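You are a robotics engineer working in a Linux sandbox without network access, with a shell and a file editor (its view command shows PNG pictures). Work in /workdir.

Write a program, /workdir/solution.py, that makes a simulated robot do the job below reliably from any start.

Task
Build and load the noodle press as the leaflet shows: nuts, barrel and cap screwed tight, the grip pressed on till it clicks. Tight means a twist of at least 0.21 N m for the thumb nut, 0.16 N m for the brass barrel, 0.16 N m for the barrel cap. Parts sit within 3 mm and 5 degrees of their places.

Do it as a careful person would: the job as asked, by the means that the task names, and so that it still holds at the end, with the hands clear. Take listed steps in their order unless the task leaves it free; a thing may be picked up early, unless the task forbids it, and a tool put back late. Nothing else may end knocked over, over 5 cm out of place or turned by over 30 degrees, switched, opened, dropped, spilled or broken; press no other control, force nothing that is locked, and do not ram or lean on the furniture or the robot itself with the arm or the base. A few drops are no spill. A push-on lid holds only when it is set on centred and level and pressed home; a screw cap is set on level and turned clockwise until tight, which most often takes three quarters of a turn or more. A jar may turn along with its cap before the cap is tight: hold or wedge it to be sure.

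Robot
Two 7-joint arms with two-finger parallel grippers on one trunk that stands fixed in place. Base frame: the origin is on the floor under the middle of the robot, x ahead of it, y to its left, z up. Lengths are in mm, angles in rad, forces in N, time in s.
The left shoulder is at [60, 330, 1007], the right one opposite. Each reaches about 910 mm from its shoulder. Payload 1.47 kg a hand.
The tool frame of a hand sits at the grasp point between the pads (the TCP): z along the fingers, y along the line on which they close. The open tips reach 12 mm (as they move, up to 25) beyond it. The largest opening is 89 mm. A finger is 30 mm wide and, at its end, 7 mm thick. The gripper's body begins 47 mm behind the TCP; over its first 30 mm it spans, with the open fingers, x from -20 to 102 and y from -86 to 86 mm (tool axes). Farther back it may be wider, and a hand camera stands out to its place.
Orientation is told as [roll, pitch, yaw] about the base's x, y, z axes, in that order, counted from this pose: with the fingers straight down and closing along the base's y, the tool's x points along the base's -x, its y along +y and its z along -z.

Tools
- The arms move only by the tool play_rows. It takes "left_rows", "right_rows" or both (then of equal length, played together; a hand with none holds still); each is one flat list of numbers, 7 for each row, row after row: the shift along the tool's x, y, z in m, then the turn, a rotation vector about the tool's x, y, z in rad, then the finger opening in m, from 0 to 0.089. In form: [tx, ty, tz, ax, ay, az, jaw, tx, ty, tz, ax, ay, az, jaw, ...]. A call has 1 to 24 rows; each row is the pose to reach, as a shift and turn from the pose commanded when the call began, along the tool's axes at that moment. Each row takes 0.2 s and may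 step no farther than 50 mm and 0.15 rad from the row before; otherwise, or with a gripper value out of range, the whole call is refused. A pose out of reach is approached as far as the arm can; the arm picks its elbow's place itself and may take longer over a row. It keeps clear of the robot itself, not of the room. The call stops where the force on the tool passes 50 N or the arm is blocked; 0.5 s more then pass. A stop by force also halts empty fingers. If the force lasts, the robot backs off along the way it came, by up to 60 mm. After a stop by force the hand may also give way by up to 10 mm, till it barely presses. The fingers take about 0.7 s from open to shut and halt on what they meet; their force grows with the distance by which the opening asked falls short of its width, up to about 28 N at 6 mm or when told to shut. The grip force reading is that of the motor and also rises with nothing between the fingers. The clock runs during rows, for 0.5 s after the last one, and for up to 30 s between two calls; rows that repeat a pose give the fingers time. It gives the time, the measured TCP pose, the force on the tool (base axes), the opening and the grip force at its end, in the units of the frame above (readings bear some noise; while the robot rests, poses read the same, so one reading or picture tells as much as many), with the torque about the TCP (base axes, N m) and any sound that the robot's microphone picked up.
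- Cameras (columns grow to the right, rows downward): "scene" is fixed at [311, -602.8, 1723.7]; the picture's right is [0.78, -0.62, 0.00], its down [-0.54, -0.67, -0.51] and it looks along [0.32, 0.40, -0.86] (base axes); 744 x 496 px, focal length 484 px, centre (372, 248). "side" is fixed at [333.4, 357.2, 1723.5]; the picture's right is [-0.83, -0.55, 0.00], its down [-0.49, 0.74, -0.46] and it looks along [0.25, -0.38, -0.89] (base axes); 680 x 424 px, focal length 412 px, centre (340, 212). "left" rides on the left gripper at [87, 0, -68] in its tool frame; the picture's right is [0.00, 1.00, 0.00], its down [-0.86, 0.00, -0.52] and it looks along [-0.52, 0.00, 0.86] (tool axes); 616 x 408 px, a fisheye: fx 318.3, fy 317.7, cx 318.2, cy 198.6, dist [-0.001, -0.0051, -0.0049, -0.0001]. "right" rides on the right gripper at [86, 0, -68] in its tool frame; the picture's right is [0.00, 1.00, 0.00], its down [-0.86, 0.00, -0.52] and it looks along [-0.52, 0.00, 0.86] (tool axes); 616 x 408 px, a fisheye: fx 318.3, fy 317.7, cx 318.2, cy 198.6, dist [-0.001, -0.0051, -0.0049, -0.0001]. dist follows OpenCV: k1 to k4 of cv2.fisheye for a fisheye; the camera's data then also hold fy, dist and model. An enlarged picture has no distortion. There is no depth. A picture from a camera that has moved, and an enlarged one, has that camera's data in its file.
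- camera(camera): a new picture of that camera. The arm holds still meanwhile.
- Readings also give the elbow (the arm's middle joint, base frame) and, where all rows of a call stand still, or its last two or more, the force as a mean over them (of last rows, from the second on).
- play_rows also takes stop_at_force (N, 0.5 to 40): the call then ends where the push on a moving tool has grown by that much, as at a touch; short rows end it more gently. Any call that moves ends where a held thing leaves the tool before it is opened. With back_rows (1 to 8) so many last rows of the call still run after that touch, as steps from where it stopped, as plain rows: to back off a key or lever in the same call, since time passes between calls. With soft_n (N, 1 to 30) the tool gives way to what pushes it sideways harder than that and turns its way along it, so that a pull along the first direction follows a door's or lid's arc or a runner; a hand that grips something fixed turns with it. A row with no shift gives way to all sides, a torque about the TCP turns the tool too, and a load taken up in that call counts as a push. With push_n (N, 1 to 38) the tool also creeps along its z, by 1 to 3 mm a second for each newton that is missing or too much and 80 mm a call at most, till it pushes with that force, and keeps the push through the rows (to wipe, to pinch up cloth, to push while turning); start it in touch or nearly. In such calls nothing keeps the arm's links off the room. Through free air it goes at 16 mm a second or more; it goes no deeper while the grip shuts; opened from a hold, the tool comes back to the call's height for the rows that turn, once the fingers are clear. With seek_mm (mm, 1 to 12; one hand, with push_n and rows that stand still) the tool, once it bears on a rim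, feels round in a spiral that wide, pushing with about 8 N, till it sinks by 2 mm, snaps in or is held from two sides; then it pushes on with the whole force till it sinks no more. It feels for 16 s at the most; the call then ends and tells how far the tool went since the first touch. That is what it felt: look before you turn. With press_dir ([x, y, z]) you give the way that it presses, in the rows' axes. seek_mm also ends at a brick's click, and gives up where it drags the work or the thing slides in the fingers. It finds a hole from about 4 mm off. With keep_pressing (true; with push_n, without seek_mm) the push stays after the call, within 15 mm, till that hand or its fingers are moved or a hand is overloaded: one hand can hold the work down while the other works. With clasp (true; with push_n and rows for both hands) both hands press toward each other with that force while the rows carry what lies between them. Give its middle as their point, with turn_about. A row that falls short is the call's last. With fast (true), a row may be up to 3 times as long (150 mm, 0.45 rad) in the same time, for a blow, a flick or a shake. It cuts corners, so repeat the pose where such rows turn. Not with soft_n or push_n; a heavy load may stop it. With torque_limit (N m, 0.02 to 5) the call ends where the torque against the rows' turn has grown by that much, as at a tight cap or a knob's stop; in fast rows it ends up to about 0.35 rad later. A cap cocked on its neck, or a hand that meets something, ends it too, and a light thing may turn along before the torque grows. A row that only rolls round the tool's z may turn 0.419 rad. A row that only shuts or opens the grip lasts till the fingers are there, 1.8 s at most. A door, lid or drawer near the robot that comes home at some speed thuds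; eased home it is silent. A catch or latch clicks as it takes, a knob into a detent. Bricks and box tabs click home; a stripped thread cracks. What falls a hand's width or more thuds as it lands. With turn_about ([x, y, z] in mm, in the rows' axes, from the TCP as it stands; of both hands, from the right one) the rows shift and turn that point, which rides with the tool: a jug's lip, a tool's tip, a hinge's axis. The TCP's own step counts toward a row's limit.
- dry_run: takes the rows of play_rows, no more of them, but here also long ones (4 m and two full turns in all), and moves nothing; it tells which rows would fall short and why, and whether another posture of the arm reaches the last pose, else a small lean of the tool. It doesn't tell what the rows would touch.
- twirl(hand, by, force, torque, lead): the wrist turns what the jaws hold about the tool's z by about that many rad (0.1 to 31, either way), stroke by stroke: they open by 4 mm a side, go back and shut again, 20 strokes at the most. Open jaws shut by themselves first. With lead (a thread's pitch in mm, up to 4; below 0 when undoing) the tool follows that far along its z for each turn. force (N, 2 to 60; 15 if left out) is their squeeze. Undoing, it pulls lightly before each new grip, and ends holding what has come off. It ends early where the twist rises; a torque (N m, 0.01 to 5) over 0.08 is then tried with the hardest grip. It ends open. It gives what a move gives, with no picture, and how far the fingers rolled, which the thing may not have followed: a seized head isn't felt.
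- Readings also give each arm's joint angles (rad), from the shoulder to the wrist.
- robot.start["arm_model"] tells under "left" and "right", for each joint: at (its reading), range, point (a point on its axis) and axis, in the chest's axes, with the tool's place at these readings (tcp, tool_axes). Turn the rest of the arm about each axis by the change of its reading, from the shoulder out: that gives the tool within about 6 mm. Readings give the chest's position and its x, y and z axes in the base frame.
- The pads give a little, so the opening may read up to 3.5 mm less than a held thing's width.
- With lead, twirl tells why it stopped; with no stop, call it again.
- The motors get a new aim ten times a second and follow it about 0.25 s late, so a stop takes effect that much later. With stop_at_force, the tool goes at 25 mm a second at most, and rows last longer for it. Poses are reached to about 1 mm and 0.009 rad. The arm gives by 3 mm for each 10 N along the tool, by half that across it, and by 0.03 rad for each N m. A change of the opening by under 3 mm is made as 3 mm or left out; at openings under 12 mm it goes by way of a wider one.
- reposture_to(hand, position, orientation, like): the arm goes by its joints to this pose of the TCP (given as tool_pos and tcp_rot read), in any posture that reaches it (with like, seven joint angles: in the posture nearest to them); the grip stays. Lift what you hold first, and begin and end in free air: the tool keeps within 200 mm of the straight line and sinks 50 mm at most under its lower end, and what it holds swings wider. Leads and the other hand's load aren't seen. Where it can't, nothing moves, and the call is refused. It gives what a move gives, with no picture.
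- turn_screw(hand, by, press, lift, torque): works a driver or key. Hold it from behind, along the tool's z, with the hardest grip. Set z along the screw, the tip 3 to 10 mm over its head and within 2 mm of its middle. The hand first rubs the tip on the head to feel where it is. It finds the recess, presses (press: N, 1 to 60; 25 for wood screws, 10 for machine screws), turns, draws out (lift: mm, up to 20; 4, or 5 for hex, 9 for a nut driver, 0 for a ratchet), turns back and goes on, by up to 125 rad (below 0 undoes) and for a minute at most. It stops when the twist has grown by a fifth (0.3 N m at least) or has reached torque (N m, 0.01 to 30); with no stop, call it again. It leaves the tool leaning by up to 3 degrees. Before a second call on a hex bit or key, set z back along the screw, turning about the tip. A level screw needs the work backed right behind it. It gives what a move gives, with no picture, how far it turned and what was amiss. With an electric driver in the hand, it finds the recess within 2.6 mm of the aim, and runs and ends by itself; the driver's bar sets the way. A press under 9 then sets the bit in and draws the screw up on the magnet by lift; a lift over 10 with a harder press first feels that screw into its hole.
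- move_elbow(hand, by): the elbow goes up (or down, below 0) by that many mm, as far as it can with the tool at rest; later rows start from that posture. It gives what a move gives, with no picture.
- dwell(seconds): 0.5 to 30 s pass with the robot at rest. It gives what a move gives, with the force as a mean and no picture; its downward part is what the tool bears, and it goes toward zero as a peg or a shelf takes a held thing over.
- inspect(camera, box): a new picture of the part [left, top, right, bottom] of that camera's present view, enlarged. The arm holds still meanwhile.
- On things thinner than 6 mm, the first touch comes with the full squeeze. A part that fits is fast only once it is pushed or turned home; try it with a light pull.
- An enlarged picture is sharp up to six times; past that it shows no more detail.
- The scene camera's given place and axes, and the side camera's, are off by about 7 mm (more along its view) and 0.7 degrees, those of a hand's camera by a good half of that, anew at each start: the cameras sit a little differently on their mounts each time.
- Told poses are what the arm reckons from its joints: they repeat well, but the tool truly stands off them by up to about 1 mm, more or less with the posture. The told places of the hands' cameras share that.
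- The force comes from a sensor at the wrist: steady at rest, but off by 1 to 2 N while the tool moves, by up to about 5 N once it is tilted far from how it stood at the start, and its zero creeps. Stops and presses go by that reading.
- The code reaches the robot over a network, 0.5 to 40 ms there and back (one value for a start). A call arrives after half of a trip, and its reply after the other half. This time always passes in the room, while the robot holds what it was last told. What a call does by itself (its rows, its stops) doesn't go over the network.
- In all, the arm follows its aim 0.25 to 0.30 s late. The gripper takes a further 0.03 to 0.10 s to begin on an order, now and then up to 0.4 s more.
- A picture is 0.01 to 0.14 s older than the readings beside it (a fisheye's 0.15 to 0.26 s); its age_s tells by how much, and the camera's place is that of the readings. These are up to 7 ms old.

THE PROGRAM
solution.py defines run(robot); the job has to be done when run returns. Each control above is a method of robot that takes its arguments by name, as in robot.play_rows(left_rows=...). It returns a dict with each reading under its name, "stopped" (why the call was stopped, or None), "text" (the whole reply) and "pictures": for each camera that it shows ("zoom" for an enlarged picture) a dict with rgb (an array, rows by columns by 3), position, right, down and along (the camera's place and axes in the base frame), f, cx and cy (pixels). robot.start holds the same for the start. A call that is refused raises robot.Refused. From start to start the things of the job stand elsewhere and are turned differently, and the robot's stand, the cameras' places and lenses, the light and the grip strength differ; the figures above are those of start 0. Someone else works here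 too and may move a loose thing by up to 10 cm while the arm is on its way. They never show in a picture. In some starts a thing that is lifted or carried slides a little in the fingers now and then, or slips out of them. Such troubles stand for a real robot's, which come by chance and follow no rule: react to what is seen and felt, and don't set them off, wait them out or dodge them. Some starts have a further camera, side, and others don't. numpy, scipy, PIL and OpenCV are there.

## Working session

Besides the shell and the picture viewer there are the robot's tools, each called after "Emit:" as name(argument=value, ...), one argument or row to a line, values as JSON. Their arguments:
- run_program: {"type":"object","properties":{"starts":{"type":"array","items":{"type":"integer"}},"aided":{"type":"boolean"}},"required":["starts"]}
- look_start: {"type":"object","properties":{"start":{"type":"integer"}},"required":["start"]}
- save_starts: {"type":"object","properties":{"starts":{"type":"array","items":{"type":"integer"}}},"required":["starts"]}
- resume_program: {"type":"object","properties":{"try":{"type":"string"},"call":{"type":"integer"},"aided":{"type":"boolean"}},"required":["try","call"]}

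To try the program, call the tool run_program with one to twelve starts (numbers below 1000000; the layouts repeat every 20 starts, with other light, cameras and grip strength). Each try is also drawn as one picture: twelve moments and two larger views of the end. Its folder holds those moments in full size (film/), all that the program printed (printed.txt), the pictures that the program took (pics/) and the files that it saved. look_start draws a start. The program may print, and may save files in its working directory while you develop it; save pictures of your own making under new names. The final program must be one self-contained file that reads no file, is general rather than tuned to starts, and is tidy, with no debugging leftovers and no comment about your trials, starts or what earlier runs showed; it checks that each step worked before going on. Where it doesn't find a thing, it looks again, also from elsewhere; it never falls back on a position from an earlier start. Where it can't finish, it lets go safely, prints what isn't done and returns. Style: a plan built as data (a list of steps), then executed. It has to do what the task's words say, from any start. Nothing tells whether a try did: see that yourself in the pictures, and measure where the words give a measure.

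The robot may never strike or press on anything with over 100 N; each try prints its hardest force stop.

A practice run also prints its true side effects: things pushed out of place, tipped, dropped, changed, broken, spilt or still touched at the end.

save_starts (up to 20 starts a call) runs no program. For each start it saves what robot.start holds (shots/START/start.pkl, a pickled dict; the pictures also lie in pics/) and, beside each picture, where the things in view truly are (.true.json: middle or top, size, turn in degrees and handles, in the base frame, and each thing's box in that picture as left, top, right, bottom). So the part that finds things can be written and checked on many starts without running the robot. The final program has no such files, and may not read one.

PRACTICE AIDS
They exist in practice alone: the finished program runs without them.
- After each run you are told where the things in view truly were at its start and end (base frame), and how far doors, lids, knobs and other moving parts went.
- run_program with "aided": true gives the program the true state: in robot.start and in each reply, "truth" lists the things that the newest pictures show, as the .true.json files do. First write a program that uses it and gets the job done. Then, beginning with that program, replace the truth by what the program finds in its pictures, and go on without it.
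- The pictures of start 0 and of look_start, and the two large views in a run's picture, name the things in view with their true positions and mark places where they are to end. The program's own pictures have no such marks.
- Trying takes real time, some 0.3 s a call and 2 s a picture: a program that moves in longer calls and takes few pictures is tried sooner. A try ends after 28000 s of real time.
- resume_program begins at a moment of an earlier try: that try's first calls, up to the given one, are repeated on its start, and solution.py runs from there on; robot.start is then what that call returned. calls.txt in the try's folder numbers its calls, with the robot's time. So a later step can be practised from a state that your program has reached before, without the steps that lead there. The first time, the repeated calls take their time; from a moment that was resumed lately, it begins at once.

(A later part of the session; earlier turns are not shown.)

```bash
cd /workdir; ls; ls src dev runs; wc -l src/* dev/*.py; cat dev/build.sh
```

```text
dev
pics
runs
shots
solution.py
src
start0
dev:
build.sh
cal.py
common.py
dv.py
e1.py
e2.py
e3.py
e4.py
e5.py
layouts.py
lib0.py
mont.py
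prof.py
radial.py
sol.py
top.py

runs:
002_start0
003_start0
004_start0
005_start10
006_start21
006_start24
006_start26
006_start28
006_start29
006_start31
007_start3

src:
a_geometry.py
b_shapes.py
c_table.py
d_arm.py
e_fit.py
  148 src/a_geometry.py
  171 src/b_shapes.py
   75 src/c_table.py
  225 src/d_arm.py
  143 src/e_fit.py
   29 dev/cal.py
    8 dev/common.py
   34 dev/dv.py
   24 dev/e1.py
   29 dev/e2.py
   24 dev/e3.py
   39 dev/e4.py
   20 dev/e5.py
   22 dev/layouts.py
   65 dev/lib0.py
   13 dev/mont.py
   25 dev/prof.py
   18 dev/radial.py
  762 dev/sol.py
   16 dev/top.py
 1890 total
#!/bin/bash
# usage: build.sh [extra files]  -> solution.py ; dev/sol.py is the importable core
cd /workdir; cat src/*.py > dev/sol.py; cat dev/sol.py "$@" > solution.py
```

```bash
cd /workdir; cat src/a_geometry.py src/b_shapes.py
```

```text
"""Builds and loads the noodle press in the order of its leaflet.

Lengths are in mm, angles in rad, forces in N and twists in N m; places are in the base frame.
"""
import itertools
from dataclasses import dataclass, field, replace

import cv2
import numpy as np
from scipy import ndimage
from scipy.optimize import least_squares
from scipy.spatial.transform import Rotation

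# ---------------------------------------------------------------- geometry

UP = np.array([0.0, 0.0, 1.0])
THIRD = 2 * np.pi / 3
rad = np.radians


class Trouble(Exception):
    """Something did not work out; the step may be tried again."""


def unit(v):
    return v / (np.linalg.norm(v, axis=-1, keepdims=True) + 1e-12)


def wrap(angle, period=2 * np.pi):
    return (angle + period / 2) % period - period / 2


def turn(vector):
    return Rotation.from_rotvec(vector).as_matrix()


def turn_vector(matrix):
    return Rotation.from_matrix(matrix).as_rotvec()


def level(angle):
    """The horizontal unit vector with this bearing."""
    return np.array([np.cos(angle), np.sin(angle), 0.0])


def bearing(v):
    return np.arctan2(v[1], v[0])


def flat(v):
    return v * (1.0, 1.0, 0.0)


def span(v):
    """The horizontal length of a vector."""
    return np.hypot(v[..., 0], v[..., 1])


@dataclass(frozen=True, eq=False)
class Pose:
    """A place and a set of axes (the columns of R)."""
    p: np.ndarray
    R: np.ndarray = field(default_factory=lambda: np.eye(3))

    def __matmul__(self, other):
        return Pose(self.p + self.R @ other.p, self.R @ other.R)

    def inverse(self):
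        return Pose(-self.R.T @ self.p, self.R.T)

    def outer(self, points):
        return np.asarray(points, float) @ self.R.T + self.p

    def inner(self, points):
        return (points - self.p) @ self.R

    def shifted(self, shift):
        return Pose(self.p + shift, self.R)

    def raised(self, height):
        return self.shifted(UP * height)

    def turned(self, vector, pivot=None):
        pivot = self.p if pivot is None else pivot
        matrix = turn(vector)
        return Pose(pivot + matrix @ (self.p - pivot), matrix @ self.R)


class Picture:
    """A camera picture with its projection."""

    def __init__(self, data):
        self.data = data
        self.rgb = data["rgb"]
        self.size = np.array(self.rgb.shape[1::-1])
        axes = np.column_stack([data["right"], data["down"], data["along"]])
        self.pose = Pose(np.array(data["position"], float), Rotation.from_matrix(axes).as_matrix())
        self.focal = np.array([data["f"], data.get("fy", data["f"])])
        self.centre = np.array([data["cx"], data["cy"]]) - 0.5
        self.tool = None
        self.gap = None
        self._cache = {}

    def project(self, points):
        local = self.pose.inner(points)
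        if self.data.get("model") == "fisheye":
            radius = span(local) + 1e-9
            angle = np.arctan2(radius, local[..., 2])
            scale = angle * np.polyval([*self.data["dist"][::-1], 1], np.minimum(angle, 1.4) ** 2) / radius
        else:
            scale = 1 / np.maximum(local[..., 2], 1e-3)
        return self.centre + self.focal * local[..., :2] * scale[..., None]

    def shows(self, pixels, margin=3):
        return np.all((pixels >= margin) & (pixels <= self.size - 1 - margin), axis=-1)

    def scale(self, point):
        """Pixels to the mm at that point."""
        return self.focal[0] / np.linalg.norm(point - self.pose.p)

    def tones(self, blur):
        """The picture on a scale on which equal contrasts give equal steps."""
        if ("tones", blur) not in self._cache:
            tones = 100 * np.log(self.rgb.astype(np.float32) + 40)
            self._cache["tones", blur] = cv2.GaussianBlur(tones, (0, 0), blur)
        return self._cache["tones", blur]

    def edges(self, blur):
        """For each pixel, its edge strength (0 to 1) times the cosine and sine of twice the edge's angle."""
        if ("edges", blur) not in self._cache:
            tones = self.tones(blur)
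            gain = 2.5 * np.hypot(blur, 1.0) / 8
            gx, gy = cv2.Sobel(tones, -1, 1, 0) * gain, cv2.Sobel(tones, -1, 0, 1) * gain
            doubled = np.dstack([(gx * gx - gy * gy).mean(2), 2 * (gx * gy).mean(2)])
            step = np.sqrt(np.hypot(doubled[..., 0], doubled[..., 1]))[..., None] + 1e-6
            self._cache["edges", blur] = (doubled / (step * (step + 14))).astype(np.float32)
        return self._cache["edges", blur]


def sample(image, pixels):
    """The image's values at pixel places of any shape (..., 2); zero outside it."""
    places = np.clip(pixels.reshape(-1, 2), -9, 30000).astype(np.float32)
    count = len(places)
    places = np.pad(places, ((0, -count % 256 or 256), (0, 0))).reshape(-1, 256, 2)
    values = cv2.remap(image, places, None, cv2.INTER_LINEAR)
    return values.reshape(-1, *image.shape[2:])[:count].reshape(pixels.shape[:-1] + image.shape[2:])


# ---------------------------------------------------------------- shapes of the parts


class Turned:
    """A body of revolution about an upright axis.

    The profile runs anticlockwise through (radius, height); a third number weighs that corner's edge.
    """

    def __init__(self, colour, profile, at=(0, 0, 0), weight=1.0):
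        self.colour, self.at, self.weight = colour, np.array(at, float), weight
        self.corners = np.array([corner[:2] for corner in profile], float)
        self.marks = np.array([corner[2] if len(corner) > 2 else 0.4 for corner in profile])
        self.sides = np.roll(self.corners, -1, axis=0) - self.corners
        self.normals = unit(self.sides[:, ::-1] * (1, -1))

    @staticmethod
    def _spin(radial, angles):
        radial = np.broadcast_to(radial, (len(angles), 2))
        return np.c_[radial[:, 0] * np.cos(angles), radial[:, 0] * np.sin(angles), radial[:, 1]]

    def outline(self, eye, spacing):
        """Points on the edges that face the eye, with their tangents, outward normals and weights."""
        eye, found = eye - self.at, []
        for index, (corner, side, normal) in enumerate(zip(self.corners, self.sides, self.normals)):
            before = self.normals[index - 1]
            if corner[0] > 0:
                count = max(int(2 * np.pi * corner[0] / spacing), 10)
                angles = (np.arange(count) + 0.37 * index) * 2 * np.pi / count
                points = self._spin(corner, angles)
                faces = [np.sum(self._spin(n, angles) * (eye - points), axis=1) > 0 for n in (before, normal)]
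                weights = np.where(faces[0] & faces[1], self.marks[index], 1.0) * (faces[0] | faces[1])
                found.append(np.c_[points + self.at, self._spin((1, 0), angles + np.pi / 2),
                                   self._spin(unit(before + normal), angles),
                                   weights * 2 * np.pi * corner[0] / count])
            if normal[0] > 0.05:
                reach = (corner[0] - normal[1] * (eye[2] - corner[1]) / normal[0]) / (span(eye) + 1e-9)
                count = max(int(np.linalg.norm(side) / spacing), 1)
                shares = (np.arange(count)[:, None] + 0.5) / count
                for sign in (-1, 1) if abs(reach) < 1 else ():
                    angles = np.full(count, bearing(eye) + sign * np.arccos(reach))
                    found.append(np.c_[self._spin(corner + shares * side, angles) + self.at,
                                       self._spin(unit(side), angles), self._spin(normal, angles),
                                       np.full(count, np.linalg.norm(side) / count)])
        return np.vstack(found) * ([1] * 9 + [self.weight])

    def surface(self, spacing):
        """Points spread evenly over the surface, with their normals."""
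        areas = np.linalg.norm(self.sides, axis=1) * 2 * np.pi * (self.corners[:, 0] + self.sides[:, 0] / 2)
        steps = np.arange(0.5, areas.sum() / spacing ** 2)
        places = np.interp(steps * spacing ** 2, np.r_[0, np.cumsum(areas)], np.arange(len(areas) + 1))
        index = np.minimum(places.astype(int), len(areas) - 1)
        profile = self.corners[index] + (places - index)[:, None] * self.sides[index]
        return np.c_[self._spin(profile, steps * 2.4) + self.at, self._spin(self.normals[index], steps * 2.4)]

    def hides(self, points, eye):
        """Which points this body hides from the eye."""
        start, ray = (points - self.at)[:, None], (eye - points)[:, None]
        rise = np.where(abs(self.sides[:, 1]) < 0.01, 0.01, self.sides[:, 1])
        share0, share1 = (start[..., 2] - self.corners[:, 1]) / rise, ray[..., 2] / rise
        radius0, radius1 = self.corners[:, 0] + share0 * self.sides[:, 0], share1 * self.sides[:, 0]
        a = span(ray) ** 2 - radius1 ** 2 + 1e-9
        b = np.sum(start[..., :2] * ray[..., :2], axis=-1) - radius0 * radius1
        root = b * b - a * (span(start) ** 2 - radius0 ** 2)
        hidden = np.zeros(len(points), bool)
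        for sign in (-1, 1):
            way = (-b + sign * np.sqrt(abs(root))) / a
            share = share0 + way * share1
            hidden |= np.any((root > 0) & (way > 0) & (way < 1) & (share >= 0) & (share <= 1), axis=1)
        return hidden


class Block:
    """A box between two corners, turned about the upright."""

    def __init__(self, colour, low, high, yaw=0.0, weight=1.0):
        self.colour, self.weight, self.axes = colour, weight, turn(UP * yaw)
        self.middle, self.half = np.add(low, high) / 2, np.subtract(high, low) / 2

    def outline(self, eye, spacing):
        eye, found = eye @ self.axes - self.middle, []
        for (along, one, two), a, b in itertools.product(((0, 1, 2), (1, 2, 0), (2, 0, 1)), (-1, 1), (-1, 1)):
            faces = int(a * eye[one] > self.half[one]) + int(b * eye[two] > self.half[two])
            count = max(int(2 * self.half[along] / spacing), 1)
            tangent, corner = np.eye(3)[along], a * np.eye(3)[one] + b * np.eye(3)[two]
            points = self.middle + self.half * (corner + np.outer((2 * np.arange(count) + 1) / count - 1, tangent))
            weight = (0.0, 1.0, 0.3)[faces] * self.weight * 2 * self.half[along] / count
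            found.append(np.c_[points @ self.axes.T,
                               np.tile([*self.axes @ tangent, *self.axes @ unit(corner), weight], (count, 1))])
        return np.vstack(found)

    def surface(self, spacing):
        grid = [np.linspace(-1, 1, int(np.ceil(2 * half / spacing)) + 1) for half in self.half]
        grid = np.stack(np.meshgrid(*grid), axis=-1).reshape(-1, 3)
        grid = grid[abs(grid).max(1) == 1]
        return np.c_[(self.middle + grid * self.half) @ self.axes.T, unit(np.trunc(grid)) @ self.axes.T]

    def hides(self, points, eye):
        start, ray = points @ self.axes - self.middle, (eye - points) @ self.axes + 1e-9
        near, far = np.sort([(-self.half - start) / ray, (self.half - start) / ray], axis=0)
        return np.maximum(near.max(1), 0) < np.minimum(far.min(1), 1)


STUD_CIRCLE = 72.0
STUDS = np.array([STUD_CIRCLE * level(k * THIRD) for k in range(3)])
PLATE_TOP, STUD_TOP = 14.0, 118.0
PEG_PITCH, RACK_TOP = 50.0, 10.0

SHAPES = {
    "base": [Turned("red", [(0, 0), (90, 0), (92, 2), (92, 11.5), (89, 14), (39, 14), (39, 16.5), (36, 16.5),
                            (34, 14), (0, 14)])]
    + [Turned("mirror", [(0, 14), (4, 14, 0), (4, 104, 0), (0, 104)], at, 0.7) for at in STUDS]
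    + [Turned("steel", [(0, 104), (4, 104), (4, 116.5), (3, 118), (0, 118)], at, 3) for at in STUDS],
    "cup": [Turned("white", [(0, 0), (31, 0), (40.5, 31), (38.5, 31), (29.5, 2), (0, 2)])],
    "leg": [Turned("mirror", [(4.8, 0, 0), (9, 0, 0), (9, 74.4, 0), (4.8, 73.5, 0)], weight=0.3),
            Turned("steel", [(4.8, 73.5, 1), (9, 74.4, 1), (8.4, 75), (6.3, 75)])],
    "rack": [Block("wood", (-75, -25, 0), (75, 25, RACK_TOP))],
    "yoke": [Turned("red", [(17, 0), (33, 0), (33, 14), (20.5, 14, 0), (20.5, 12, 0.2), (17, 12)]),
             Turned("brass", [(20.5, 14), (25, 14, 1), (25, 20), (22, 20), (20.5, 18.5)])]
    + [Turned("red", [(5, 0), (12, 0), (12, 14), (7, 14), (5, 12, 1)], at) for at in STUDS]
    + [Block("red", (30, -9, 1), (64, 9, 13), k * THIRD) for k in range(3)],
    "nut": [Turned("black", [(4.3, 0), (9, 0), (9, 5), (14.7, 5), (14.7, 15), (13.7, 16), (4.3, 16, 1)])],
    "die": [Turned("mirror", [(0, 0), (18.6, 0), (19.8, 1.2), (19.8, 14.8, 0), (0, 14.8)], weight=0.5),
            Turned("steel", [(0, 14.8), (19.8, 14.8, 1), (18.6, 16, 0.6), (0, 16)])],
    "barrel": [Turned("brass", [(24, 0, 0.7), (28, 0, 0.7), (28, 6), (28, 18), (25, 20), (25, 66), (24, 67, 0.2),
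                                (24, 75, 0.7), (22, 75), (20.8, 73.5, 0.7), (20.8, 8), (24, 6, 0.2)])],
    "dough": [Turned("dough", [(0, 0), (15, 0), (18.5, 4), (18.5, 31, 0.2), (14.8, 35), (0, 35)])],
    "plunger": [Turned("white", [(0, 0), (18, 0), (19.8, 2), (19.8, 15, 0.2), (18.8, 16, 0.2), (0, 16)]),
                Turned("mirror", [(0, 16), (5.5, 16, 1), (5.5, 75), (4, 75, 0.2), (4, 86), (3, 87), (0, 87)])],
    "cap": [Turned("brass", [(24.5, 0), (28, 0), (28, 10), (28, 15), (27, 16), (7.8, 16), (6.3, 14.5, 1),
                             (6.3, 10), (24.5, 10)])],
    "grip": [Turned("brown", [(0, 0), (14, 0), (14, 13), (22, 15), (22, 25, 0.1), (14, 31, 0), (0, 31)])],
}


@dataclass(eq=False)
class Thing:
    """A part, and where it is believed to be. Its pose has its origin in the middle of its underside."""
    kind: str
    pose: Pose
    score: float = 0.0

    @property
    def solids(self):
        return SHAPES[self.kind]

    @property
    def points(self):
        return self.pose.outer(SKINS[self.kind])

    @property
    def middle(self):
        return self.pose.outer(UP * HEIGHT[self.kind] / 2)

    @property
    def axis(self):
        return self.pose.R[:, 2]

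    def at(self, pose):
        return replace(self, pose=pose)

    def hides(self, points, eye):
        return np.any([solid.hides(self.pose.inner(points), self.pose.inner(eye)) for solid in self.solids], axis=0)


SKINS = {kind: np.vstack([solid.surface(13 if kind == "base" else 7)[:, :3] for solid in solids])
         for kind, solids in SHAPES.items()}
HEIGHT = {kind: max(solid.surface(1.5)[:, 2].max() for solid in solids) for kind, solids in SHAPES.items()}
RADIUS = {kind: span(skin).max() for kind, skin in SKINS.items()}
```

```bash
cd /workdir; cat src/c_table.py src/d_arm.py
```

```text
# ---------------------------------------------------------------- the table

TABLE_HEIGHT = 740.0
LEAFLET_LEAN = rad(17)


def table_pixels(rgb):
    """Where a picture has the table's blue-green."""
    r, g, b = np.moveaxis(cv2.GaussianBlur(rgb.astype(np.float32), (0, 0), 1.0) + 8, -1, 0)
    return (g > 1.22 * r) & (b > 1.22 * r) & (b < 1.5 * g) & (g > 35)


class Table:
    """The table top and the leaflet on it, from a picture of a fixed camera."""
    CELL = 5.0

    def __init__(self, picture):
        self.z = TABLE_HEIGHT
        xs, ys = np.meshgrid(np.arange(-500, 1400, self.CELL), np.arange(-1400, 1400, self.CELL), indexing="ij")
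        places = np.dstack([xs, ys, np.full(xs.shape, self.z)])
        pixels = picture.project(places)
        seen = ndimage.binary_erosion(picture.shows(pixels), iterations=3)
        top = ndimage.binary_opening(sample(table_pixels(picture.rgb).astype(np.float32), pixels) > 0.5, iterations=2)
        labels, count = ndimage.label(top)
        if not count:
            raise Trouble("the table is not in view")
        top = labels == 1 + np.argmax(np.bincount(labels.ravel())[1:])
        self.outline = cv2.convexHull(places[top][:, :2].astype(np.float32))
        inside = places[top]
        rim = places[seen & top & ~ndimage.binary_erosion(ndimage.binary_fill_holes(top))]
        self.inward, self.front = self._front_edge(inside, rim)
        self.along = np.cross(UP, self.inward)
        self.ends = np.percentile(inside @ self.along, [0.05, 99.95])
        self.leaflet = self._leaflet(rim)

    @staticmethod
    def _front_edge(inside, rim):
        """The straight edge that faces the robot: its normal into the table, and its distance."""
        best = (-1, None, None)
        for angle in bearing(inside.mean(0)) + rad(np.arange(-50, 50, 0.5)):
            depth = rim @ level(angle)
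            front = np.percentile(depth, 2)
            best = max(best, (np.sum(abs(depth - front) < 7), angle, front), key=lambda b: b[0])
        return level(best[1]), best[2]

    def _leaflet(self, rim):
        """The leaflet's foot as a pose: x points into it, y along it."""
        depth = rim @ self.inward - self.front
        rim = rim[(depth > 300) & (depth < 600)]
        best = (0, 0.0, None)
        for angle in bearing(self.inward) + rad(np.arange(-20, 20.1, 1.0)) if len(rim) else ():
            depth = rim @ level(angle)
            near = abs(depth[:, None] - depth) < 6
            line = near[np.argmax(near.sum(1))]
            best = max(best, (line.sum(), angle, rim[line]), key=lambda b: b[0])
        if best[0] * self.CELL < 150:
            return None
        axes = turn(UP * best[1])
        return Pose(axes @ np.percentile(best[2] @ axes, [10, 90], axis=0).mean(0), axes)

    def margin(self, point):
        """How far inside the seen table top a point lies."""
        return cv2.pointPolygonTest(self.outline, (float(point[0]), float(point[1])), True)

    def place(self, depth, aside):
        """The points of the top at these distances behind the front edge and along it."""
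        return np.multiply.outer(self.front + depth, self.inward) + np.multiply.outer(aside, self.along) + UP * self.z

    def leaflet_distance(self, points):
        if self.leaflet is None:
            return np.full(len(points), np.inf)
        x, y, z = self.leaflet.inner(points).T
        return np.max([z * np.sin(LEAFLET_LEAN) - x * np.cos(LEAFLET_LEAN), abs(y) - 250, z - 300], axis=0)


# ---------------------------------------------------------------- arms

OPEN = 89.0
PALM = 47.0
WRIST_BACK, WRIST_ASIDE = 247.0, 76.0
UPPER_ARM, FOREARM = 297.7, 351.2
STRETCH = 638.0
SWING = rad(150)
FINGERS_DOWN = np.diag([-1.0, 1.0, -1.0])


def fingertip(gap):
    """How far the fingertips stand beyond the TCP at this opening."""
    return np.sqrt(55.0 ** 2 - (gap / 2 - 8.9) ** 2) - 30.0


def hand_axes(heading, tilt=0.0):
    """Tool axes with the camera toward the heading and the fingers tilted from straight down toward it."""
    return turn(UP * heading) @ turn([0, -tilt, 0]) @ np.diag([1.0, -1.0, -1.0])


def heading_of(R):
    return bearing(R[:, 1]) + np.pi / 2


def tilt_of(R):
    return np.arctan2(R[2, 0], -R[2, 2])


def hand_boxes(gap):
    """The hand as boxes (low corner, high corner) in tool axes; the last two are the camera and its bracket."""
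    side, tip = gap / 2, fingertip(gap)
    finger = [((-15.5, side, tip - 39), (15.5, side + 7.5, tip)),
              ((-8, side + 7, tip - 39), (8, side + 14, tip - 8)),
              ((-14, side + 2, tip - 53), (14, side + 17, tip - 39)),
              ((-14, 14, -PALM), (14, side + 34, tip - 53)),
              ((-7, 50, -75), (7, 55 + 0.7 * side, -33 - 0.25 * side))]
    other = [((a[0], -b[1], a[2]), (b[0], -a[1], b[2])) for a, b in finger]
    body = [((-22, -52, -80), (32, 52, -PALM)), ((-38, -51, -150), (38, 51, -80)),
            ((-57, -28, -121), (-32, 28, -78)), ((36, -6, -127), (85, 6, -88)), ((74, -14, -99), (110, 14, -62))]
    return np.array(finger + other + body, float)


class Link:
    """The line to the robot, with its newest readings."""

    def __init__(self, robot):
        self.robot = robot
        self.readings = robot.start

    def call(self, name, **arguments):
        try:
            reply = getattr(self.robot, name)(**arguments)
        except self.robot.Refused as refusal:
            raise Trouble(f"{name} was refused: {refusal}") from None
        if "time_s" in reply and "left_tool_pos" in reply:
            self.readings = reply
        return reply

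    def zoom(self, camera, lens, points, aspect=1.0):
        """An enlarged picture of the part of a camera's view that holds the points, or None if it has none of them."""
        pixels = lens.project(points)
        if not lens.shows(pixels).any():
            return None
        low, high = np.maximum(pixels.min(0), 0), np.minimum(pixels.max(0), lens.size)
        half = np.array([aspect, 1.0]) * max(*((high - low) / (aspect, 1.0)), lens.size[0] / 6 / aspect) / 2
        half = np.minimum(half, lens.size / 2)
        middle = np.clip((low + high) / 2, half, lens.size - half)
        box = [int(round(v)) for v in (*(middle - half), *(middle + half))]
        return Picture(self.call("inspect", camera=camera, box=box)["pictures"]["zoom"])

    def mosaic(self, camera, points, times=3):
        """A fixed camera's view, enlarged tile by tile wherever it shows some of the points."""
        whole = Picture(self.robot.start["pictures"][camera])
        rgb = cv2.resize(whole.rgb, None, fx=times, fy=times, interpolation=cv2.INTER_CUBIC)
        large = Picture({**whole.data, "rgb": rgb, **{key: whole.data[key] * times for key in ("f", "cx", "cy")}})
        pixels = whole.project(points)
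        for cell in np.unique((pixels[whole.shows(pixels)] * times // whole.size).astype(int), axis=0):
            (left, top), (right, bottom) = cell * whole.size // times, -(-(cell + 1) * whole.size // times)
            box = [int(v) for v in (left, top, right, bottom)]
            tile = Picture(self.call("inspect", camera=camera, box=box)["pictures"]["zoom"])
            grid = np.dstack(np.meshgrid(np.arange(left * times, right * times), np.arange(top * times, bottom * times)))
            source = np.clip((grid - large.centre) / large.focal * tile.focal + tile.centre, 0, tile.size - 1)
            rgb[top * times:bottom * times, left * times:right * times] = sample(tile.rgb, source)
        return large


class Arm:
    """One arm with its gripper and its camera."""

    def __init__(self, link, side):
        self.link, self.side = link, side
        start = link.robot.start
        model = start["arm_model"][side]
        self.shoulder = np.array(start["chest position"]) + np.array(model["point"][0]) @ np.array(start["chest axes"])
        self.roll_sign = np.sign(model["axis"][6][2])
        self.lens = Picture(start["pictures"][side])
        self.mount = self.pose.inverse() @ self.lens.pose
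        self.mount_error = None
        self.jaw = self.gap
        self.aim = self.pose
        self.held = None
        self.hold = None
        self.parked = False

    def reading(self, name):
        return np.array(self.link.readings[f"{self.side}_{name}"], float)

    @property
    def pose(self):
        axes = Rotation.from_euler("xyz", self.reading("tcp_rot")).as_matrix() @ FINGERS_DOWN
        return Pose(self.reading("tool_pos"), axes)

    @property
    def gap(self):
        return float(self.reading("finger_gap"))

    @property
    def force(self):
        return self.reading("ft_force")

    def azimuth(self, point):
        return bearing(point - self.shoulder)

    def wrist(self, pose):
        along = pose.R[:, 2]
        back = pose.p - WRIST_BACK * along
        outward = flat(back - self.shoulder)
        return back - WRIST_ASIDE * unit(outward - (outward @ along) * along)

    def elbow(self, pose):
        line = self.wrist(pose) - self.shoulder
        length = np.linalg.norm(line)
        line = line / length
        along = (length ** 2 + UPPER_ARM ** 2 - FOREARM ** 2) / (2 * length)
        return self.shoulder + along * line + np.sqrt(max(UPPER_ARM ** 2 - along ** 2, 0)) * unit(UP - line[2] * line)

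    def slack(self, pose):
        """How much farther the arm could stretch at this pose."""
        return STRETCH - np.linalg.norm(self.wrist(pose) - self.shoulder)

    def swing(self, pose):
        """The hand's heading, counted from the way the arm points."""
        return wrap(heading_of(pose.R) - self.azimuth(pose.p - WRIST_BACK * pose.R[:, 2]))

    def reaches(self, pose):
        return self.slack(pose) > 0 and span(self.wrist(pose) - self.shoulder) > 190 and abs(self.swing(pose)) < SWING

    def polar(self, pose, present=False):
        """A pose as azimuth, radius, height, heading counted from the azimuth, and tilt."""
        azimuth = self.azimuth(pose.p)
        near = self.roll_sign * self.reading("joint angles")[6] if present else self.swing(pose)
        heading = near + wrap(heading_of(pose.R) - azimuth - near)
        return np.array([azimuth, span(pose.p - self.shoulder), pose.p[2], heading, tilt_of(pose.R)])

    def from_polar(self, polar):
        """The inverse of polar(), drawn in toward the shoulder as far as the reach demands."""
        azimuth, radius, height, heading, tilt = polar
        pose = Pose(flat(self.shoulder) + radius * level(azimuth) + UP * height, hand_axes(azimuth + heading, tilt))
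        for _ in range(3):
            pose = pose.shifted(min(self.slack(pose) + 4, 0) * level(azimuth))
        return pose

    def play(self, poses, jaw=None, **options):
        """Plays tool poses as rows; gives the reply of the last call."""
        self.jaw = self.jaw if jaw is None else float(np.clip(jaw, 0, OPEN))
        self.parked = False
        for first in range(0, len(poses), 24):
            chunk, origin, rows = poses[first:first + 24], self.aim.inverse(), []
            for pose in chunk:
                step = origin @ pose
                rows += [*(step.p / 1000), *turn_vector(step.R), self.jaw / 1000]
            reply = self.link.call("play_rows", **{f"{self.side}_rows": [round(float(v), 7) for v in rows]}, **options)
            self.aim = chunk[-1]
            if reply["stopped"] or "push_n" in options or "soft_n" in options:
                self.resume()
                break
        return reply

    def resume(self):
        """Takes the aim from the readings after the robot has moved on its own account."""
        self.aim = self.pose

    def follow(self, way, speed=200.0, jaw=None, **options):
        """Moves along the poses of a way, easing in and out."""
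        way = [self.aim, *way]
        cost = [max(np.linalg.norm(b.p - a.p) / (0.2 * speed), np.linalg.norm(turn_vector(a.R.T @ b.R)) / 0.14, 1e-6)
                for a, b in zip(way, way[1:])]
        marks = np.r_[0, np.cumsum(cost)]
        ramp = [0.25, 0.6] if speed > 60 else []
        steps = ramp + [1.0] * max(int(np.ceil(marks[-1] - 2 * sum(ramp))), 0 if ramp else 1) + ramp[::-1]
        poses = []
        for at in np.interp(np.cumsum(steps) / sum(steps) * marks[-1], marks, np.arange(len(way))):
            index = min(int(at), len(way) - 2)
            a, b, share = way[index], way[index + 1], at - index
            poses.append(Pose(a.p + share * (b.p - a.p), a.R @ turn(share * turn_vector(a.R.T @ b.R))))
        return self.play(poses, jaw, **options)

    def go(self, *way, speed=200.0, jaw=None):
        """Moves through free air and makes sure that the hand got there."""
        reply = self.follow(way, speed, jaw)
        miss = way[-1].inverse() @ self.pose
        if reply["stopped"] or np.linalg.norm(miss.p) > 6 or np.linalg.norm(turn_vector(miss.R)) > 0.05:
            self.resume()
            raise Trouble(f"the {self.side} arm did not arrive: {reply['stopped'] or 'it fell short'}")

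    def rest(self, rows=2, jaw=None):
        return self.play([self.aim] * rows, jaw)

    def camera_at(self, pose):
        """The hand camera's projection with the tool at this pose."""
        self.lens.pose = pose @ (self.mount_error or Pose(np.zeros(3))) @ self.mount
        return self.lens

    def look(self, points):
        """An enlarged picture of the points from the hand camera, or None if they are out of its view."""
        tool = self.pose
        picture = self.link.zoom(self.side, self.camera_at(tool), points)
        if picture:
            picture.tool, picture.gap = Pose(picture.pose.p - tool.R @ self.mount.p, tool.R), self.gap
            if self.mount_error:
                picture.pose = picture.tool @ self.mount_error @ picture.tool.inverse() @ picture.pose
        return picture
```

```bash
cd /workdir; cat src/e_fit.py dev/common.py dev/dv.py
```

```text
# ---------------------------------------------------------------- fitting shapes to pictures

SLIDE_X, SLIDE_Y, SLIDE_Z, TURN_X, TURN_Y, TURN_Z = np.eye(6)


def in_sight(picture, points, things):
    """Which points the picture shows, unhidden by the things or by the hand that took it."""
    eye = picture.pose.p
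    seen = picture.shows(picture.project(points))
    for thing in things:
        seen[seen] &= ~thing.hides(points[seen], eye)
    if picture.tool is not None:
        for low, high in hand_boxes(picture.gap)[[0, 1, 2, 5, 6, 7, 10]]:
            seen[seen] &= ~Block("", low - 1, high + 1).hides(picture.tool.inner(points[seen]), picture.tool.inner(eye))
    return seen


class Outline:
    """The edges that some things should show in a picture."""

    def __init__(self, picture, things, others=(), count=400):
        def trace(spacing):
            rows = []
            for thing in things:
                part = np.vstack([solid.outline(thing.pose.inner(picture.pose.p), spacing) for solid in thing.solids])
                rows.append(np.c_[thing.pose.outer(part[:, :3]), part[:, 3:6] @ thing.pose.R.T,
                                  part[:, 6:9] @ thing.pose.R.T, part[:, 9]])
            rows = np.vstack(rows)
            return rows[rows[:, 9] > 0]

        def shown(rows):
            return in_sight(picture, rows[:, :3] + 0.3 * rows[:, 6:9], [*things, *others])

        self.picture = picture
        rows = trace(max(6.0 * shown(trace(6.0)).sum() / count, 0.5))
        rows = rows[shown(rows)]
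        self.points, self.tangents, self.weights = rows[:, :3], rows[:, 3:6], rows[:, 9]
        self.length = self.weights.sum()
        self.weights = self.weights / max(self.length, 1e-9)
        self.pixels = picture.project(self.points)
        self.along = unit(picture.project(self.points + 0.1 * self.tangents) - self.pixels)
        self.across = self.along[:, ::-1] * (1, -1)

    def flow(self, motions, pivot):
        """How far each pixel moves for one unit of each motion (a shift and a turn about the pivot)."""
        moves = [motion[:3] + np.cross(motion[3:], self.points - pivot) for motion in motions]
        return np.array([self.picture.project(self.points + 1e-3 * move) - self.pixels for move in moves]) * 1e3

    def agreement(self, pixels, blur):
        """How well the picture's edges run along the outline laid at these pixels, from about 0 to 1."""
        nx, ny = self.across.T
        return np.einsum("...nk,nk->...", sample(self.picture.edges(blur), pixels),
                         np.c_[nx * nx - ny * ny, 2 * nx * ny] * self.weights[:, None])

    def nearest_edges(self, within):
        """For each point, how many pixels across the outline the likeliest edge lies, and how clear it is."""
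        offsets = np.arange(-2.5 * within - 1, 2.5 * within + 1.01, 0.5)
        line = self.pixels[:, None] + offsets[:, None] * self.across[:, None]
        tones = sum(sample(self.picture.tones(0.9), line + k * self.along[:, None]) for k in (-2, 0, 2)) / 3
        steps = 3.0 * np.sqrt(np.mean((tones[:, 2:] - tones[:, :-2]) ** 2, axis=2))
        before, here, after, offsets = steps[:, :-2], steps[:, 1:-1], steps[:, 2:], offsets[2:-2]
        clear = here ** 2 / (here ** 2 + 10 ** 2) * ((here > before) & (here >= after))
        best = np.arange(len(here)), np.argmax(clear * np.sqrt(here) * np.exp(-0.5 * (offsets / within) ** 2), axis=1)
        fine = 0.25 * (after - before)[best] / np.maximum((2 * here - before - after)[best], 1e-6)
        return offsets[best[1]] + np.clip(fine, -0.25, 0.25), clear[best]


def moved(things, motion, pivot):
    return [thing.at(thing.pose.turned(motion[3:], pivot).shifted(motion[:3])) for thing in things]


def sweep(picture, things, motions, ranges, others=(), steps=12):
    """Moves the things together, within a range for each motion, to where their edges agree best."""
    pivot = things[0].middle
    for _ in range(4):
        outline = Outline(picture, things, others, 250)
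        if len(outline.points) < 20:
            break
        flow = outline.flow(motions, pivot)
        speeds = np.sqrt(np.mean(np.sum(flow ** 2, axis=2), axis=1))
        blur = float(np.clip(np.ceil(max(np.multiply(ranges, speeds)) / steps), 1, 12))
        axes = [np.linspace(-r, r, 2 * min(int(np.ceil(r * s / blur)), 2 * steps) + 1) for r, s in zip(ranges, speeds)]
        grid = np.stack(np.meshgrid(*axes), axis=-1).reshape(-1, len(motions))
        scores = np.concatenate([outline.agreement(outline.pixels + np.tensordot(part, flow, 1), blur)
                                 for part in np.array_split(grid, len(grid) // 3000 + 1)])
        motion = grid[np.argmax(scores)] @ np.array(motions)
        things, pivot, ranges = moved(things, motion, pivot), pivot + motion[:3], 3 * blur / speeds
        if blur < 2:
            break
    return things


def snap(picture, things, motions, others=(), doubts=None):
    """Draws the things onto the nearest edges; gives them and the share of their outline that was found.

    doubts tell how far each motion is expected to go; without them the motions are free.
    """
    pivot, gone = things[0].middle, np.zeros(len(motions))
    stiffness = np.diag(1e-3 / np.square(doubts if doubts is not None else np.full(len(motions), 30.0)))
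    found = 0.0
    for within in (3.0, 2.0, 1.5, 1.0):
        outline = Outline(picture, things, others, 500)
        if len(outline.points) < 20:
            return things, 0.0
        offsets, clear = outline.nearest_edges(within)
        slopes = np.einsum("mnk,nk->nm", outline.flow(motions, pivot), outline.across)
        step = np.zeros(len(motions))
        for _ in range(6):
            weights = outline.weights * clear / (1 + ((offsets - slopes @ step) / (0.6 * within)) ** 2) ** 2
            step = np.linalg.solve(slopes.T * weights @ slopes + stiffness, slopes.T @ (weights * offsets) - stiffness @ gone)
        found = outline.weights @ (clear * (abs(offsets - slopes @ step) < max(1.2, 0.3 * picture.scale(pivot))))
        motion = step @ np.array(motions)
        things, pivot, gone = moved(things, motion, pivot), pivot + motion[:3], gone + step
    return things, found


def mount_error(pictures, sightings):
    """How a hand camera sits off its told place, from pictures of one thing and its fitted pose in each.

    Gives that error in tool axes, the thing where it truly is, and the mean miss that is left, in mm.
    """
    marks = []
    for picture, thing in zip(pictures, sightings):
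        outline = Outline(picture, [thing], count=300)
        offsets, clear = outline.nearest_edges(1.0)
        weights = np.sqrt(outline.weights * clear * (abs(offsets) < 1.5)) / picture.scale(thing.middle)
        marks.append((thing.pose.inner(outline.points), outline.pixels + offsets[:, None] * outline.across,
                      outline.across * weights[:, None]))

    def unpack(x):
        return Pose(x[:3], turn(x[3:6] / 100)), sightings[0].pose.turned(UP * x[9] / 100).shifted(x[6:9])

    def misses(x):
        error, pose = unpack(x)
        rows = [np.sum((picture.project((picture.tool @ error.inverse() @ picture.tool.inverse() @ pose).outer(points))
                        - pixels) * across, axis=1) for picture, (points, pixels, across) in zip(pictures, marks)]
        return np.concatenate([*rows, x[:3] / 60, x[3:6] / 12, [(pose.p[2] - TABLE_HEIGHT) / 30, x[9] / 100]])

    fit = least_squares(misses, np.zeros(10))
    error, pose = unpack(fit.x)
    return error, sightings[0].at(pose), np.sqrt(2 * fit.cost / len(pictures))


import pickle,time
def pack(pic):
    d=dict(pic.data); d['rgb']=cv2.imencode('.png',pic.rgb)[1]
    return dict(data=d,pose=(pic.pose.p,pic.pose.R),tool=pic.tool and (pic.tool.p,pic.tool.R),gap=pic.gap)
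def arc(arm,goal):
    a,b=arm.polar(arm.aim,True),arm.polar(goal)
    arm.go(*[arm.from_polar(a+(b-a)*s) for s in np.linspace(0,1,12)[1:-1]],goal)
def ball(P,r): return P+r*np.array([unit(np.array(v,float)) for v in itertools.product((-1,0,1),repeat=3)])
import sys,pickle,glob,time,json; sys.path.insert(0,'/workdir/dev')
from sol import *
import sol
np.set_printoptions(precision=2,suppress=True,linewidth=170,legacy='1.25')
def unpack(d):
    data=dict(d['data']); data['rgb']=cv2.imdecode(data['rgb'],1); p=Picture(data)
    p.raw=p.pose; p.pose=Pose(*d['pose']); p.tool=d['tool'] and Pose(*d['tool']); p.gap=d['gap']; return p
def loadpic(f):
    c=json.load(open(f.replace('.png','.json'))); c['rgb']=cv2.imread(f)[:,:,::-1].copy(); return Picture(c)
def montage(ims,cols,size=None,out='/tmp/a.png'):
    if size: ims=[cv2.resize(i,(size,int(size*i.shape[0]/i.shape[1])),interpolation=cv2.INTER_AREA if size<i.shape[1] else cv2.INTER_CUBIC) for i in ims]
    H=max(i.shape[0] for i in ims);W=max(i.shape[1] for i in ims)
    M=np.zeros((H*((len(ims)+cols-1)//cols),W*cols,3),np.uint8)
    for j,i in enumerate(ims): M[j//cols*H:j//cols*H+i.shape[0],j%cols*W:j%cols*W+i.shape[1]]=i
    cv2.imwrite(out,M[:,:,::-1])
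def label(im,t,y=16,s=0.55): 
    cv2.putText(im,t,(3,y),0,s,(0,0,0),3); cv2.putText(im,t,(3,y),0,s,(255,255,0),1); return im
KIND={'press base':'base','catching cup':'cup','press yoke':'yoke','press leg':'leg','noodle die':'die','dough roll':'dough','press plunger':'plunger','thumb nut':'nut','brass barrel':'barrel','barrel cap':'cap','plunger grip':'grip','peg board':'rack'}
def truth_thing(t):
    k=KIND[t['name']]; c=np.array(t['centre'],float)
    R=turn(UP*rad(t['yaw']+90))
    if t['tilt']>5: R=turn(UP*rad(t['yaw']))@turn([0,rad(t['tilt']),0])
    p=c-R[:,2]*HEIGHT[k]/2
    if k=='yoke': p=p-18*R[:,0]
    if t['tilt']<1: p[2]=t['foot_top_z'][0]
    return Thing(k,Pose(p,R))
def overlay(pic,things,others=(),k=1,n=900,crop=False,im=None):
    im=cv2.resize(pic.rgb,None,fx=k,fy=k,interpolation=cv2.INTER_CUBIC) if im is None else im
    o=Outline(pic,things,others,n)
    for u in (o.pixels+0.5)*k-0.5: cv2.circle(im,(int(round(u[0])),int(round(u[1]))),0 if k<1.5 else 1,(0,255,0) if things[0].kind in('base','yoke') else (255,0,255),-1)
    if crop and len(o.pixels):
        lo=o.pixels.min(0)*k; hi=o.pixels.max(0)*k; c=(lo+hi)/2; h=max(hi-lo)/2*1.12
        im=cv2.getRectSubPix(im,(int(2*h),int(2*h)),(float(int(c[0])),float(int(c[1]))))
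    return im
```

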